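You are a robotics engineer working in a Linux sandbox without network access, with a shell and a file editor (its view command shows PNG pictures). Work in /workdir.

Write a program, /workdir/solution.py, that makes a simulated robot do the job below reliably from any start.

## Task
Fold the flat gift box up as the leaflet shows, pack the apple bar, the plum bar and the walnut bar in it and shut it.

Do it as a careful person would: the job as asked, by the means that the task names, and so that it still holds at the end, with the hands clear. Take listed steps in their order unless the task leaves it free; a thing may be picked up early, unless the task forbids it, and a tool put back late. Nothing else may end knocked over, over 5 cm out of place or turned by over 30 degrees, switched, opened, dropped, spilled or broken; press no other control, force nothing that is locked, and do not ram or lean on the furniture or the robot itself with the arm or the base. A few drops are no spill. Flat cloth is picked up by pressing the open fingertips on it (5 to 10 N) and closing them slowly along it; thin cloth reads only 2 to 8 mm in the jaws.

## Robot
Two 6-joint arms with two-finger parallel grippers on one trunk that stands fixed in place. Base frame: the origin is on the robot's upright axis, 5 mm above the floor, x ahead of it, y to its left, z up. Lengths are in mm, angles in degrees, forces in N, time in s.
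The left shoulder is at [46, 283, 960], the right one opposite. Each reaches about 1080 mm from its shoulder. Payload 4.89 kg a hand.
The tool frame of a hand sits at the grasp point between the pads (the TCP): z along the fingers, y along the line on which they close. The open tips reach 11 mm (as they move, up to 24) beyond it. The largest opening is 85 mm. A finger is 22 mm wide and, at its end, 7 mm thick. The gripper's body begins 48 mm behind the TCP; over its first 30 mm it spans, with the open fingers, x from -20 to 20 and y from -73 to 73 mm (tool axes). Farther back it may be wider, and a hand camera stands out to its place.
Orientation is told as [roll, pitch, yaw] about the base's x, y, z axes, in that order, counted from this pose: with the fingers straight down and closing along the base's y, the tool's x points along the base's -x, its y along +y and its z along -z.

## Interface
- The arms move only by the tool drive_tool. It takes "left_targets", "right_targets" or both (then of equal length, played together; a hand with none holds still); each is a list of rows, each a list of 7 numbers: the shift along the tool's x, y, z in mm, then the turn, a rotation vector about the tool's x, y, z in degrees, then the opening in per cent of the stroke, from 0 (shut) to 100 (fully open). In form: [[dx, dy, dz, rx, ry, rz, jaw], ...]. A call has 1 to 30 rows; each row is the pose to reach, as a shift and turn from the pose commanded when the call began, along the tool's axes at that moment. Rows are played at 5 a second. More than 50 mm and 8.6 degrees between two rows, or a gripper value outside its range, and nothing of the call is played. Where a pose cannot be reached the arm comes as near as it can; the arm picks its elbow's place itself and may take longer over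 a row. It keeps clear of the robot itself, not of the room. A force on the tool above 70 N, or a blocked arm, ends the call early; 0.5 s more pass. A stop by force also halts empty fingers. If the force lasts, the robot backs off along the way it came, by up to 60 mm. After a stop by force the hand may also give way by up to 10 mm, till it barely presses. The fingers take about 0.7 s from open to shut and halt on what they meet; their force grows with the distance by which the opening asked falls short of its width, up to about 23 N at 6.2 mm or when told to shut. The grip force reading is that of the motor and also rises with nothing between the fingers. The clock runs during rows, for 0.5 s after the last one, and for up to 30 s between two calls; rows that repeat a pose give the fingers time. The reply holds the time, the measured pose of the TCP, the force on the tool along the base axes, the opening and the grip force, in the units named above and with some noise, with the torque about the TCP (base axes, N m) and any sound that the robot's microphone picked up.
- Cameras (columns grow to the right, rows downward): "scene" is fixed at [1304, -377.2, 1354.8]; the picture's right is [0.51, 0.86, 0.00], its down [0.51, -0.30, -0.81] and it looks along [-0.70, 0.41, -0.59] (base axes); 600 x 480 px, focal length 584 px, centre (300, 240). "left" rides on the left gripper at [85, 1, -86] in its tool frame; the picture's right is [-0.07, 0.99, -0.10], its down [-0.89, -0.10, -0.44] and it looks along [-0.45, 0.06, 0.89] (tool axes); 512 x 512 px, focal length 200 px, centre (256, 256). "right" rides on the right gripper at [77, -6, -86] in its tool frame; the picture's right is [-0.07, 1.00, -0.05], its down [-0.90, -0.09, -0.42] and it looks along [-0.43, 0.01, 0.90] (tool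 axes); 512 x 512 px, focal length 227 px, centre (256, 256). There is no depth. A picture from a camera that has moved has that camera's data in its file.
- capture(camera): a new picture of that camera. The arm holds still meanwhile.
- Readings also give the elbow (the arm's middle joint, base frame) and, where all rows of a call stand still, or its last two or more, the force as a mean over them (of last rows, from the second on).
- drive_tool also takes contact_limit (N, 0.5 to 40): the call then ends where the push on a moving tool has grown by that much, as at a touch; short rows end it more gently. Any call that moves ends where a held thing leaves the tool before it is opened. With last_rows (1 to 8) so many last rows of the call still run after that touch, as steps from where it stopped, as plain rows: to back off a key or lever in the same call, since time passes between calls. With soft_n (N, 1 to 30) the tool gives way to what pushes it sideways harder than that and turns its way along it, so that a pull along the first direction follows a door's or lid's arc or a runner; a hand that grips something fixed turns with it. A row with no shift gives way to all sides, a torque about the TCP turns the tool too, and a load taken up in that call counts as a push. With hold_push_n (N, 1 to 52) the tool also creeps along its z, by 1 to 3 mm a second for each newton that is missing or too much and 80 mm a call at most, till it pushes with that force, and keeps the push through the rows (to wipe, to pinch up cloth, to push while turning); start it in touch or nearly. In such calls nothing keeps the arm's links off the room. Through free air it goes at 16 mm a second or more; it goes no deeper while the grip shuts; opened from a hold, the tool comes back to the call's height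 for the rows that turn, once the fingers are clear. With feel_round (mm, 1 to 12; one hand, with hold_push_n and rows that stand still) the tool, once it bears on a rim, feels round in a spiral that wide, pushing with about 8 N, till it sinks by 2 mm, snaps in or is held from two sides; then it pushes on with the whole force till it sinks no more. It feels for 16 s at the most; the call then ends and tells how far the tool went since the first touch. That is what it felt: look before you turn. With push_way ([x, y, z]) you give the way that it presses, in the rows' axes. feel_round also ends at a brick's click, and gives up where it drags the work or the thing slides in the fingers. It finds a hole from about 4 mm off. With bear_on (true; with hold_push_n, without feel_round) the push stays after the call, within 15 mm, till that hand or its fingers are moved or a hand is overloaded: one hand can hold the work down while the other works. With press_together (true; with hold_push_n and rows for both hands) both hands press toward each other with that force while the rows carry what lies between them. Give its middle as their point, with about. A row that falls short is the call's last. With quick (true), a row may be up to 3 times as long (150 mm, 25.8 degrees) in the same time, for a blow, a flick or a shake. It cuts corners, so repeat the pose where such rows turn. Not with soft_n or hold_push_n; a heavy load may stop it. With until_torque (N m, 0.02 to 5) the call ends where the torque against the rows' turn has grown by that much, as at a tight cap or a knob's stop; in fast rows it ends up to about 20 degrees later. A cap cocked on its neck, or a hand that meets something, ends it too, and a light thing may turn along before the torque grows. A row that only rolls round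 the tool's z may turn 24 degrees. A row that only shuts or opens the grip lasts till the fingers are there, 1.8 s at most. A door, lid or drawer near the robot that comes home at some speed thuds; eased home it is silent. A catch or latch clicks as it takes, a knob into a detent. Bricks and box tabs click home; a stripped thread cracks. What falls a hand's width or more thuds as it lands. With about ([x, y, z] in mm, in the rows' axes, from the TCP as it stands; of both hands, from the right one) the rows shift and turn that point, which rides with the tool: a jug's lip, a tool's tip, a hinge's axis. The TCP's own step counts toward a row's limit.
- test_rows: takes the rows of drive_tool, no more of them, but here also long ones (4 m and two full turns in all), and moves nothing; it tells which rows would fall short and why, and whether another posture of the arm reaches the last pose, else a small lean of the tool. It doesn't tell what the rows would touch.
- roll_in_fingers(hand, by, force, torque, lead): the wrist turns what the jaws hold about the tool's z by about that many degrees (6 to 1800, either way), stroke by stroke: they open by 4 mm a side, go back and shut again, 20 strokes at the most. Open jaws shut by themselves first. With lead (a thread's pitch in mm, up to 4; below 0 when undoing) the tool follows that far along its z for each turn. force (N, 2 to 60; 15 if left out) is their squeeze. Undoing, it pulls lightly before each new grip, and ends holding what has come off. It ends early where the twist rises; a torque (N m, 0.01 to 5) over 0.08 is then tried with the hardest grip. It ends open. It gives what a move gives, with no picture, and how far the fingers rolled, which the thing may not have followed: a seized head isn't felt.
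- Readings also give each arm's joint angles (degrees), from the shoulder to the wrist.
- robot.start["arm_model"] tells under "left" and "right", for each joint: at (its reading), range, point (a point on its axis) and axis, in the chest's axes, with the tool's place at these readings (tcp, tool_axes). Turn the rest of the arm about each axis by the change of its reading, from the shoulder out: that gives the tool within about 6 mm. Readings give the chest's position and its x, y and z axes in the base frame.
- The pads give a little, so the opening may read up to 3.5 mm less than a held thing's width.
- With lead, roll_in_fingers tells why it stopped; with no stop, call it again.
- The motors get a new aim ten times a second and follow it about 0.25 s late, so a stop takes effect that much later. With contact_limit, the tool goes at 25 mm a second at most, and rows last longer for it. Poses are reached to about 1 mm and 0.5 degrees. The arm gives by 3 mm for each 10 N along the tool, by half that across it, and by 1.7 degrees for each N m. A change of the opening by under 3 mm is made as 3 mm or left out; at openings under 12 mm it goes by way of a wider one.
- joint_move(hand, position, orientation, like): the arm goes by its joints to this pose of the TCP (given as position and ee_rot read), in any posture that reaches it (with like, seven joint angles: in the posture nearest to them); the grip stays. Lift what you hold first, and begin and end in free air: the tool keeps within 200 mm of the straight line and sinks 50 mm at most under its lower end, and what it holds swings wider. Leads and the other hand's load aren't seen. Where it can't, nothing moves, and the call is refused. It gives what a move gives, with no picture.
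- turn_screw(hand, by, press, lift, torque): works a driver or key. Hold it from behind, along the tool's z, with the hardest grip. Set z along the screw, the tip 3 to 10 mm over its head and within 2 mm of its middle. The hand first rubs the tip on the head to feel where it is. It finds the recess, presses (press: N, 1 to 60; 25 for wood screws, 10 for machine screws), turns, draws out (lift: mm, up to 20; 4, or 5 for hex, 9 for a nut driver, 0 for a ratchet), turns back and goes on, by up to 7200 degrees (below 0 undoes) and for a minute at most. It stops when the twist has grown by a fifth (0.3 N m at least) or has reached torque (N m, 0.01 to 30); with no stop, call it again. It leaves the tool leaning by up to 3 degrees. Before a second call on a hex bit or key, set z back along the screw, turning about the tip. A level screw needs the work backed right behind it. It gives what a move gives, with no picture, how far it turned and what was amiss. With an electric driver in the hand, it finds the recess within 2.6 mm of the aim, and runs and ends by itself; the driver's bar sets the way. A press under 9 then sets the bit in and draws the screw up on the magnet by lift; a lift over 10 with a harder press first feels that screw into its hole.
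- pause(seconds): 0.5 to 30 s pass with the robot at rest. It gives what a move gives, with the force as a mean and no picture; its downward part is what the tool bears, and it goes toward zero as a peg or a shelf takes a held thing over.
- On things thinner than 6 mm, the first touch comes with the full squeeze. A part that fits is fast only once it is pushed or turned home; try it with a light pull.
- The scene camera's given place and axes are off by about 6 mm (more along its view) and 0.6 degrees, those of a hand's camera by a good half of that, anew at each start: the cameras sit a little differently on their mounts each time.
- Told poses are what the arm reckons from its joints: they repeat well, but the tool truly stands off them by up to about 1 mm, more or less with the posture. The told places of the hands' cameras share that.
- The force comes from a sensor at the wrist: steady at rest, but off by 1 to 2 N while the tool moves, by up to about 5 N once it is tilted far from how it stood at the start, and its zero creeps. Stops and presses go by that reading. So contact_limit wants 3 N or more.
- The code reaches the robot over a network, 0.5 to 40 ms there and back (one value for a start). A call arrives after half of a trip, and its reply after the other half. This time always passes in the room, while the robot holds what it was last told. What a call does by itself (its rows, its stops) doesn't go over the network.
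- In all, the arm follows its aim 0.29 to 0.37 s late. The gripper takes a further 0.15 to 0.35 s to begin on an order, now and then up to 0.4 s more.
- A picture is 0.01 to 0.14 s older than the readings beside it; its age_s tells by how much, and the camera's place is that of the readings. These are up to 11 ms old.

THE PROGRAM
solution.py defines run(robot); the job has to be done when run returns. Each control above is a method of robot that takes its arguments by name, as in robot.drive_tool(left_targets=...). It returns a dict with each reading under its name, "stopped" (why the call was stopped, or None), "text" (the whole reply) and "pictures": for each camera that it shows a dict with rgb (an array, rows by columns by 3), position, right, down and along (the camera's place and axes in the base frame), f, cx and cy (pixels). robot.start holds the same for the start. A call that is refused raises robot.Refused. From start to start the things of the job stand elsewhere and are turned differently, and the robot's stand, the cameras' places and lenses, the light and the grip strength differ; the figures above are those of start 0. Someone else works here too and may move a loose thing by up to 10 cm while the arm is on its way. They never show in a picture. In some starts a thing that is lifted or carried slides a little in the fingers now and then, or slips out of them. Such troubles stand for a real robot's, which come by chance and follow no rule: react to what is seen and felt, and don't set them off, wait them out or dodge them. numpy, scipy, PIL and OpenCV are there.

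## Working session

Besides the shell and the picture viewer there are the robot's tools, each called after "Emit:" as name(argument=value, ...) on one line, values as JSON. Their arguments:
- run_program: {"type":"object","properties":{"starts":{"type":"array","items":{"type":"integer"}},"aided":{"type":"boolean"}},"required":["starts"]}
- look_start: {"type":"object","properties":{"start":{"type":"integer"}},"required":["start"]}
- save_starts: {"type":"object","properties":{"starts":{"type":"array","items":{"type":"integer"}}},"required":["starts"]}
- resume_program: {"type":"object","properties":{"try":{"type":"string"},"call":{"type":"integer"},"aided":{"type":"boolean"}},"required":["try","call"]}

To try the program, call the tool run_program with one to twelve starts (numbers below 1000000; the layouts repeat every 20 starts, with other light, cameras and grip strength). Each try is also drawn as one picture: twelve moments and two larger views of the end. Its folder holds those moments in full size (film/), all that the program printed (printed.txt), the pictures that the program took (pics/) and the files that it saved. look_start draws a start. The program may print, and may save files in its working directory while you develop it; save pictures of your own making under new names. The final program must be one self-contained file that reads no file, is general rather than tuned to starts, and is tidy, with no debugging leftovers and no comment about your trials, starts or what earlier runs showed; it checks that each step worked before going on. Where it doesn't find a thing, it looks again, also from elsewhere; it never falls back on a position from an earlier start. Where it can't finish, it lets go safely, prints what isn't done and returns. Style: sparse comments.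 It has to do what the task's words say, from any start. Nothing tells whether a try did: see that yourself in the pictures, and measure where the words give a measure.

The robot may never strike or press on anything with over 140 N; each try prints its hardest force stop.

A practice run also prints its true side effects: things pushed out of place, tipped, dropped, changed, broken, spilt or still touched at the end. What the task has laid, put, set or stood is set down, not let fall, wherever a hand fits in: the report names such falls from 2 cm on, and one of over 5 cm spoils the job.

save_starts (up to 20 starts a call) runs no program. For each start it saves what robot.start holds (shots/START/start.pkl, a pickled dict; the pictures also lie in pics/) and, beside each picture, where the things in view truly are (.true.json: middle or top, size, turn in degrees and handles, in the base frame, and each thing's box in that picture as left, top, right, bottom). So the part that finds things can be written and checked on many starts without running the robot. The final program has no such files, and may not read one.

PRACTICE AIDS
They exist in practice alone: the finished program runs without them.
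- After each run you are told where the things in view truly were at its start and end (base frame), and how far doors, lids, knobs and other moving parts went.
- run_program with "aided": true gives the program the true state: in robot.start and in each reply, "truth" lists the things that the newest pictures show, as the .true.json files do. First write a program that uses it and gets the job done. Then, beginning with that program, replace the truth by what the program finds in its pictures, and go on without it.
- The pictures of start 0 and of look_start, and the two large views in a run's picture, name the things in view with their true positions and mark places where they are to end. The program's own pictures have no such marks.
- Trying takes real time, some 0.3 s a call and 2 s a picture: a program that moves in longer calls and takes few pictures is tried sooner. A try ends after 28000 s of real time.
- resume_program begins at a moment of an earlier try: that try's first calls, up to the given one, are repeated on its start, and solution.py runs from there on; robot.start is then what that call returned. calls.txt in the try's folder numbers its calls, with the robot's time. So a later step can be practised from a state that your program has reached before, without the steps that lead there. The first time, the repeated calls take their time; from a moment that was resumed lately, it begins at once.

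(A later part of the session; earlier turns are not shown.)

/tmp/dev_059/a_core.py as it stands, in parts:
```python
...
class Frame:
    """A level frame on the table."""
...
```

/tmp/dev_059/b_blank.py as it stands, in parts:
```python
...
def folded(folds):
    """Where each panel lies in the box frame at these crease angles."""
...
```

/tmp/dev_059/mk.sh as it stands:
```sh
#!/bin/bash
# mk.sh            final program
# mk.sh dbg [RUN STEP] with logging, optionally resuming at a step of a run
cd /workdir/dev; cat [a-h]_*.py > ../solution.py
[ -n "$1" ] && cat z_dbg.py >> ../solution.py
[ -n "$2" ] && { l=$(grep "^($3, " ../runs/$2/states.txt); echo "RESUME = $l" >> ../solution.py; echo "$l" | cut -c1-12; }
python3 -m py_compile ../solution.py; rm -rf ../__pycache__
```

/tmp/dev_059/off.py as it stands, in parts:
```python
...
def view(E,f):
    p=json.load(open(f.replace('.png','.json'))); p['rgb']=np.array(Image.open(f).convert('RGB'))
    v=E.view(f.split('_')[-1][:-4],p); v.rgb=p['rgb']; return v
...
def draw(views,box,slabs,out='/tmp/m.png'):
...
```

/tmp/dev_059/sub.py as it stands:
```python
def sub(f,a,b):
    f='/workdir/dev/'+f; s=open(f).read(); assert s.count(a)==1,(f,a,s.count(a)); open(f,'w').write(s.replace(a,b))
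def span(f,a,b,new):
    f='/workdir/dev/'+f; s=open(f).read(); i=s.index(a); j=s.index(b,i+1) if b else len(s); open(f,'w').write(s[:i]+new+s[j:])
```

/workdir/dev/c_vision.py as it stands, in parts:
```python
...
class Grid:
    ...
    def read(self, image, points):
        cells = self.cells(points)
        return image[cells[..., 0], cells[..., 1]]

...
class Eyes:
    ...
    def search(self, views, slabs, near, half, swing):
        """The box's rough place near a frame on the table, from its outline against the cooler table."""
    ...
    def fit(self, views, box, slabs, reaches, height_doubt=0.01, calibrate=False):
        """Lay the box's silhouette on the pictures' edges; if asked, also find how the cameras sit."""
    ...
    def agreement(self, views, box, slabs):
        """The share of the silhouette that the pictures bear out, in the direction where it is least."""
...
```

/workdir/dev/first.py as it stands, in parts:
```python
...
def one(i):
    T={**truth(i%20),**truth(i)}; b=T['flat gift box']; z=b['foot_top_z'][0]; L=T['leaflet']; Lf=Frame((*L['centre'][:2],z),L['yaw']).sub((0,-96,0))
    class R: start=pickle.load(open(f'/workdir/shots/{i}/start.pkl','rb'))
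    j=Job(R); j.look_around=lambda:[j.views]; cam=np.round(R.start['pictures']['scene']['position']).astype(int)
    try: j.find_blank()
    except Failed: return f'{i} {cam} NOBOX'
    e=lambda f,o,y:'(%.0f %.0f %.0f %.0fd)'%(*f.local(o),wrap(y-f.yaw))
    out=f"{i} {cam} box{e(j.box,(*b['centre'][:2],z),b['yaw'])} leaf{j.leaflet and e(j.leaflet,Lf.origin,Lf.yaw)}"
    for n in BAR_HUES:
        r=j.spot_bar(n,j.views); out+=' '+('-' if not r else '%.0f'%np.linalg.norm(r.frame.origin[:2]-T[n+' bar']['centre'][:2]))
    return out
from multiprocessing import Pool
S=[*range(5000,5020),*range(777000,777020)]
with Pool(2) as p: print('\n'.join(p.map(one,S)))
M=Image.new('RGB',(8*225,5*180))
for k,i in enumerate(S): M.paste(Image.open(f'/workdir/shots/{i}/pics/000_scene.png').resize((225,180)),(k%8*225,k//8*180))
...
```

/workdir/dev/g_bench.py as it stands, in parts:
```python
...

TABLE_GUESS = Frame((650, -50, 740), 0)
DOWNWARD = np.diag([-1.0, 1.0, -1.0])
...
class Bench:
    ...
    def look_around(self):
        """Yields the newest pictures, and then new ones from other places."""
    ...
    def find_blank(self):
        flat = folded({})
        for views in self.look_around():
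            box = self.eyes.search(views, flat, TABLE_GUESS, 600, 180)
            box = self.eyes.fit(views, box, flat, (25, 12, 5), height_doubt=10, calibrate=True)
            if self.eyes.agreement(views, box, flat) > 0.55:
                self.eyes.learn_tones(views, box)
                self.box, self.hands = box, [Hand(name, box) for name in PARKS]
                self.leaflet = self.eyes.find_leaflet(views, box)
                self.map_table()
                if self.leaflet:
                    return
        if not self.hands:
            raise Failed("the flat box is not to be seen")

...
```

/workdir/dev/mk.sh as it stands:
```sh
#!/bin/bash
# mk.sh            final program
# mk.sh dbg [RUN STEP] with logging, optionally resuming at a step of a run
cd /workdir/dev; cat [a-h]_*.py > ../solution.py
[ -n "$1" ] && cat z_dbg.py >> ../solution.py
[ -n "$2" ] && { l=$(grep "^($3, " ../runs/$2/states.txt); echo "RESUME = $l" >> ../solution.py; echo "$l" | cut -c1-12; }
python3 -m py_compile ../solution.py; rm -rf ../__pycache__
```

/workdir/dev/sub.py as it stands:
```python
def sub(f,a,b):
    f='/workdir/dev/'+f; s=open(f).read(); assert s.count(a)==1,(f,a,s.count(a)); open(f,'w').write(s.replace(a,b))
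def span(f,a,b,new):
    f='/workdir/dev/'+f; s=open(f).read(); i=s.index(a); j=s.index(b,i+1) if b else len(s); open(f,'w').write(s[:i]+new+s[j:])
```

View /tmp/firsts.png

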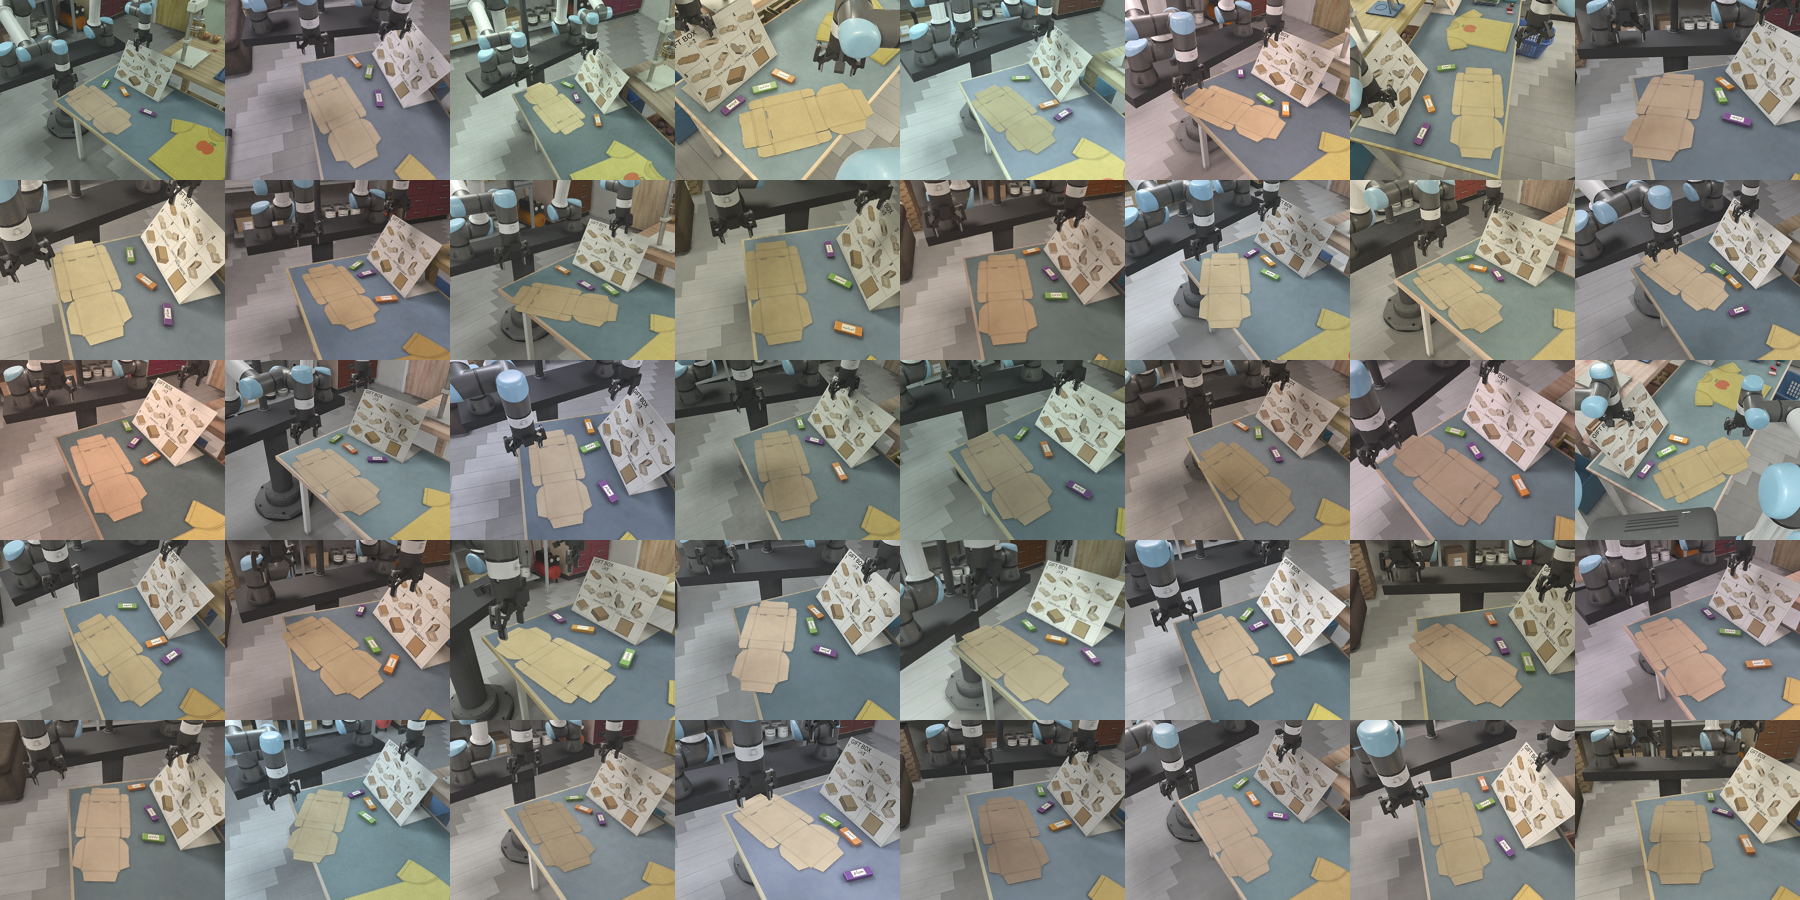

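```bash
cd /workdir/dev; python3 -B - <<'E'
import pickle
exec(open('/workdir/dev/off.py').read()); sys.path.insert(0,'/workdir/dev')
E=Eyes(None); V=[view(E,f'/workdir/shots/5008/pics/000_{c}.png') for c in ('scene','left','right')]; flat=folded({})
b=E.search(V,flat,TABLE_GUESS,600,180); print(b.origin,b.yaw)
b=E.fit(V,b,flat,(25,12,5),height_doubt=10,calibrate=True); print(b.origin,b.yaw,E.errors,E.agreement(V,b,flat),[E.agreement([v],b,flat) for v in V]); draw(V,b,flat)
E
```

```text
[1130. -355.  740.] -6.0
[1158.76 -358.95  732.47] -12.37978503243458 {'scene': array([0., 0., 0., 0., 0., 0.]), 'left': array([ 1.52, -0.37, -0.57, -0.  ,  0.01, -0.14]), 'right': array([-1.43,  0.55, -0.64,  0.1 , -0.48, -0.05])} 0.40111681207562877 [np.float64(0.0), np.float64(0.17481195888828432), np.float64(0.4041281096780054)]
```

View /tmp/m.png

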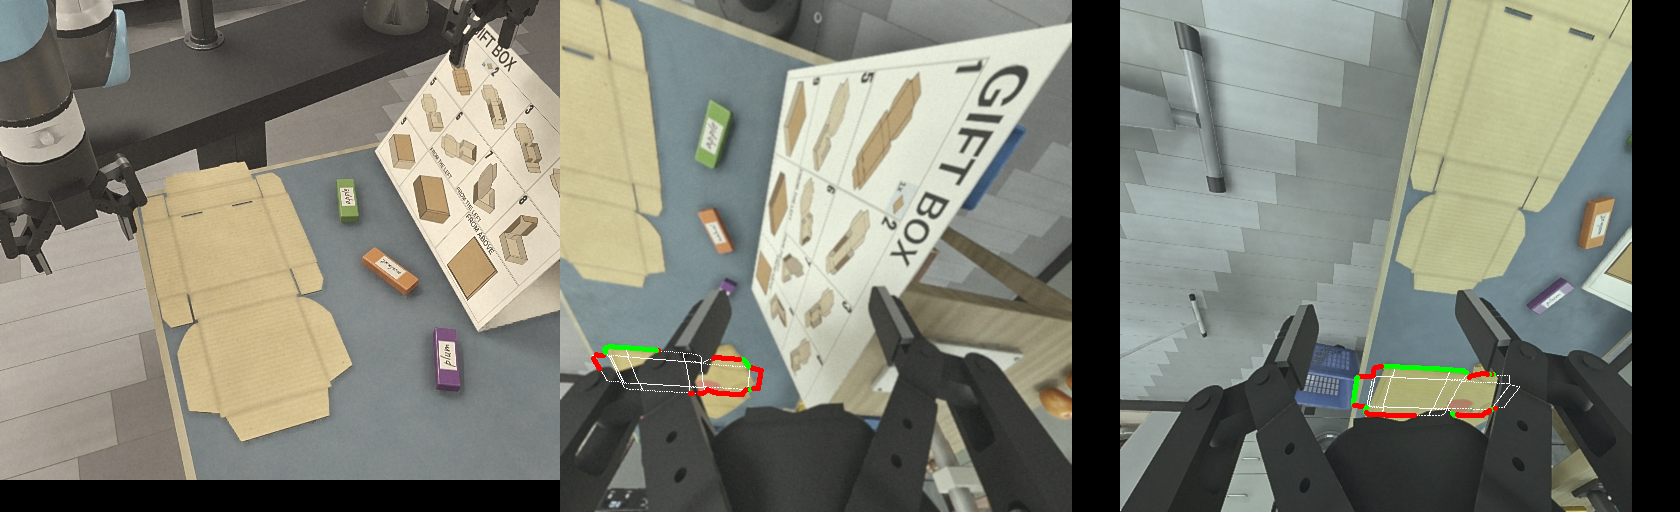

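```bash
cd /workdir/dev; python3 -B - <<'E'
from sub import *
sub('g_bench.py','TABLE_GUESS = Frame((650, -50, 740), 0)','TABLE_GUESS = Frame((560, -80, 740), 0)')
sub('g_bench.py','''        for views in self.look_around():
            box = self.eyes.search(views, flat, TABLE_GUESS, 600, 180)
''','''        for views, half in ((views, half) for views in self.look_around() for half in (460, 680)):
            box = self.eyes.search(views, flat, TABLE_GUESS, half, 180)
''')
sub('first.py',"S=[*range(5000,5020)","S=[*range(40),*range(5000,5020)")
sub('first.py',"    try: j.find_blank()","    N=[]; ag=j.eyes.agreement; j.eyes.agreement=lambda *a:(N.append(round(float(ag(*a)),2)),N[-1])[1]; cam=N\n    try: j.find_blank()")
span('first.py',"M=Image.new",None,'')
E
OMP_NUM_THREADS=1 python3 -B first.py | paste - - 
```

```text
0 [0.73] box(1 3 -1 0d) leaf(2 -1 -1 1d) 6 3 2	1 [0.89] box(1 4 -4 -0d) leaf(5 1 -4 0d) 3 8 3
2 [0.96] box(1 -0 1 -0d) leaf(-0 2 1 0d) 3 2 2	3 [0.94] box(-2 3 -1 0d) leaf(4 1 -1 1d) 5 5 8
4 [0.93] box(1 2 3 -0d) leaf(-2 1 3 0d) 2 2 2	5 [0.93] box(1 -0 -1 0d) leaf(2 -2 -1 0d) 2 1 7
6 [0.9] box(-1 -4 0 0d) leaf(2 1 0 0d) 9 7 7	7 [0.83] box(3 2 0 -0d) leaf(8 -1 0 1d) 1 1 5
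8 [0.77] box(1 1 -0 -0d) leaf(-5 1 -0 0d) 3 9 2	9 [0.91] box(1 3 0 -1d) leaf(2 0 0 0d) 2 2 9
10 [0.92] box(1 4 -5 -1d) leaf(8 1 -5 1d) 11 9 4	11 [0.67] box(0 3 -0 -0d) leaf(4 -1 -0 0d) 3 4 3
12 [0.94] box(3 1 -2 0d) leaf(-6 -2 -2 0d) 2 2 2	13 [0.89] box(-1 1 -1 -0d) leaf(10 2 -1 1d) 1 6 3
14 [0.98] box(1 3 -4 -0d) leaf(3 -2 -4 0d) 2 3 3	15 [0.92] box(2 2 1 0d) leaf(8 -1 1 1d) 3 5 5
16 [0.98] box(-0 5 -6 0d) leaf(10 3 -6 1d) 3 1 9	17 [0.73] box(2 4 -6 0d) leaf(8 0 -6 0d) 3 2 3
18 [0.96] box(-0 5 0 0d) leaf(7 1 0 0d) 5 10 5	19 [0.96] box(1 3 -1 -0d) leaf(5 -1 -1 0d) 2 1 2
20 [0.81] box(3 1 -3 1d) leaf(11 0 -3 1d) 9 5 2	21 [0.89] box(-0 -0 2 -0d) leaf(0 1 2 0d) 4 5 3
22 [0.97] box(-3 -3 1 -0d) leaf(3 -0 1 0d) 2 6 5	23 [0.9] box(-1 2 1 0d) leaf(1 -1 1 -1d) 2 1 5
24 [0.94] box(0 4 1 -0d) leaf(-10 0 1 0d) 6 7 5	25 [0.94] box(3 0 -1 0d) leaf(-2 -4 -1 0d) 3 0 4
26 [0.94] box(2 -2 -2 0d) leaf(0 3 -2 0d) 4 5 5	27 [0.91] box(2 2 -3 -0d) leaf(-7 -1 -3 1d) 1 6 2
28 [0.84] box(-2 2 1 0d) leaf(6 3 1 0d) 1 7 2	29 [0.97] box(-1 2 -3 -0d) leaf(2 2 -3 0d) 4 5 7
30 [0.91] box(5 1 -5 -1d) leaf(7 -4 -5 1d) 10 7 2	31 [0.77] box(-0 5 -6 -0d) leaf(-0 4 -6 0d) 7 4 12
32 [0.95] box(-1 1 -1 -0d) leaf(0 -3 -1 0d) 4 6 6	33 [0.91] box(-0 3 0 -0d) leaf(2 -1 0 1d) 5 4 4
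34 [0.98] box(-1 6 -6 -0d) leaf(0 5 -6 2d) 3 6 6	35 [0.95] box(-2 0 0 0d) leaf(0 2 0 1d) 7 6 5
36 [0.98] box(-1 1 -2 0d) leaf(-3 4 -2 1d) 5 4 8	37 [0.74] box(2 6 -4 -0d) leaf(4 -7 -4 -2d) 1 5 2
38 [0.98] box(-1 0 -2 0d) leaf(-3 0 -2 0d) 5 4 4	39 [0.93] box(2 3 -2 -0d) leaf(9 -3 -2 0d) 2 1 8
5000 [0.95] box(-0 -1 -2 0d) leaf(14 2 -2 1d) 3 4 2	5001 [0.9] box(-2 2 1 -0d) leaf(2 3 1 0d) 2 6 6
5002 [0.95] box(-1 -5 -2 -0d) leaf(5 2 -2 0d) 4 8 11	5003 [0.96] box(1 -1 2 0d) leaf(-6 -3 2 3d) 5 3 6
5004 [0.93] box(3 4 0 -0d) leaf(11 -3 0 0d) 3 4 2	5005 [0.87] box(-1 -0 -2 0d) leaf(1 -0 -2 0d) 5 4 6
5006 [0.95] box(-3 -5 -4 0d) leaf(3 -1 -4 0d) 12 6 8	5007 [0.89] box(-0 2 -3 -0d) leaf(-2 -0 -3 1d) 4 2 4
5008 [0.78] box(2 3 -1 -0d) leaf(8 -1 -1 0d) 3 5 3	5009 [0.97] box(3 1 4 -0d) leaf(1 -2 4 0d) 6 3 1
5010 [0.93] box(1 3 3 -0d) leaf(6 1 3 1d) 6 6 5	5011 [0.77] box(1 3 -4 -0d) leaf(14 -1 -4 0d) 2 1 5
5012 [0.95] box(1 5 -4 0d) leaf(-1 -1 -4 0d) 8 7 2	5013 [0.94] box(-1 -0 1 -0d) leaf(-1 1 1 1d) 9 8 5
5014 [0.87] box(0 3 -0 -1d) leaf(3 -1 -0 0d) 5 7 3	5015 [0.98] box(-2 -0 -2 0d) leaf(5 2 -2 1d) 8 6 5
5016 [0.98] box(-1 2 -1 0d) leaf(8 4 -1 1d) 5 5 9	5017 [0.66] box(-1 4 1 -0d) leaf(3 -3 1 -2d) 5 5 6
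5018 [0.98] box(-1 4 -2 0d) leaf(-0 1 -2 0d) 3 8 3	5019 [0.93] box(-1 6 -5 -0d) leaf(13 -1 -5 0d) 6 5 13
777000 [0.79] box(-0 4 -0 0d) leaf(3 0 -0 1d) 3 7 6	777001 [0.9] box(1 -0 -0 -0d) leaf(0 -0 -0 0d) 2 3 3
777002 [0.78] box(-1 -4 -0 -0d) leaf(3 2 -0 0d) 3 6 7	777003 [0.95] box(-5 1 -1 0d) leaf(-8 4 -1 -1d) 6 6 9
777004 [0.94] box(1 0 -0 -0d) leaf(7 -2 -0 0d) 4 0 5	777005 [0.94] box(-0 1 -2 0d) leaf(3 -0 -2 0d) 6 3 3
777006 [0.93] box(-3 -2 1 0d) leaf(1 -1 1 0d) 5 4 4	777007 [0.87] box(-2 1 -3 -0d) leaf(14 3 -3 1d) 5 3 5
777008 [0.77] box(2 -2 -5 0d) leaf(3 -2 -5 0d) 4 4 4	777009 [0.96] box(0 1 1 -0d) leaf(-4 1 1 0d) 5 3 5
777010 [0.95] box(2 1 0 -0d) leaf(5 -1 0 1d) 4 3 4	777011 [0.69] box(-1 9 -7 0d) leaf(4 4 -7 0d) 7 4 11
777012 [0.96] box(-1 3 -2 0d) leaf(2 2 -2 0d) 4 6 2	777013 [0.87] box(-1 2 -0 -0d) leaf(7 1 -0 1d) 2 5 1
777014 [0.93] box(-1 0 1 -0d) leaf(0 0 1 0d) 4 3 6	777015 [0.96] box(-0 2 -2 0d) leaf(-2 1 -2 1d) 5 3 10
777016 [0.96] box(3 1 -5 0d) leaf(7 -0 -5 1d) 4 2 2	777017 [0.76] box(1 2 -3 0d) leaf(6 -5 -3 -2d) 2 3 3
777018 [0.91] box(1 0 -1 0d) leaf(1 0 -1 0d) 3 3 4	777019 [0.94] box(0 3 2 -0d) leaf(5 -0 2 0d) 1 1 7
```

```bash
cd /workdir/dev; ./mk.sh; cd ..; grep -c 'log(\|truth\|open(' solution.py; md5sum solution.py
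```

```text
1
f4e4c792c25cf0d15312073afc685e8a  solution.py
```

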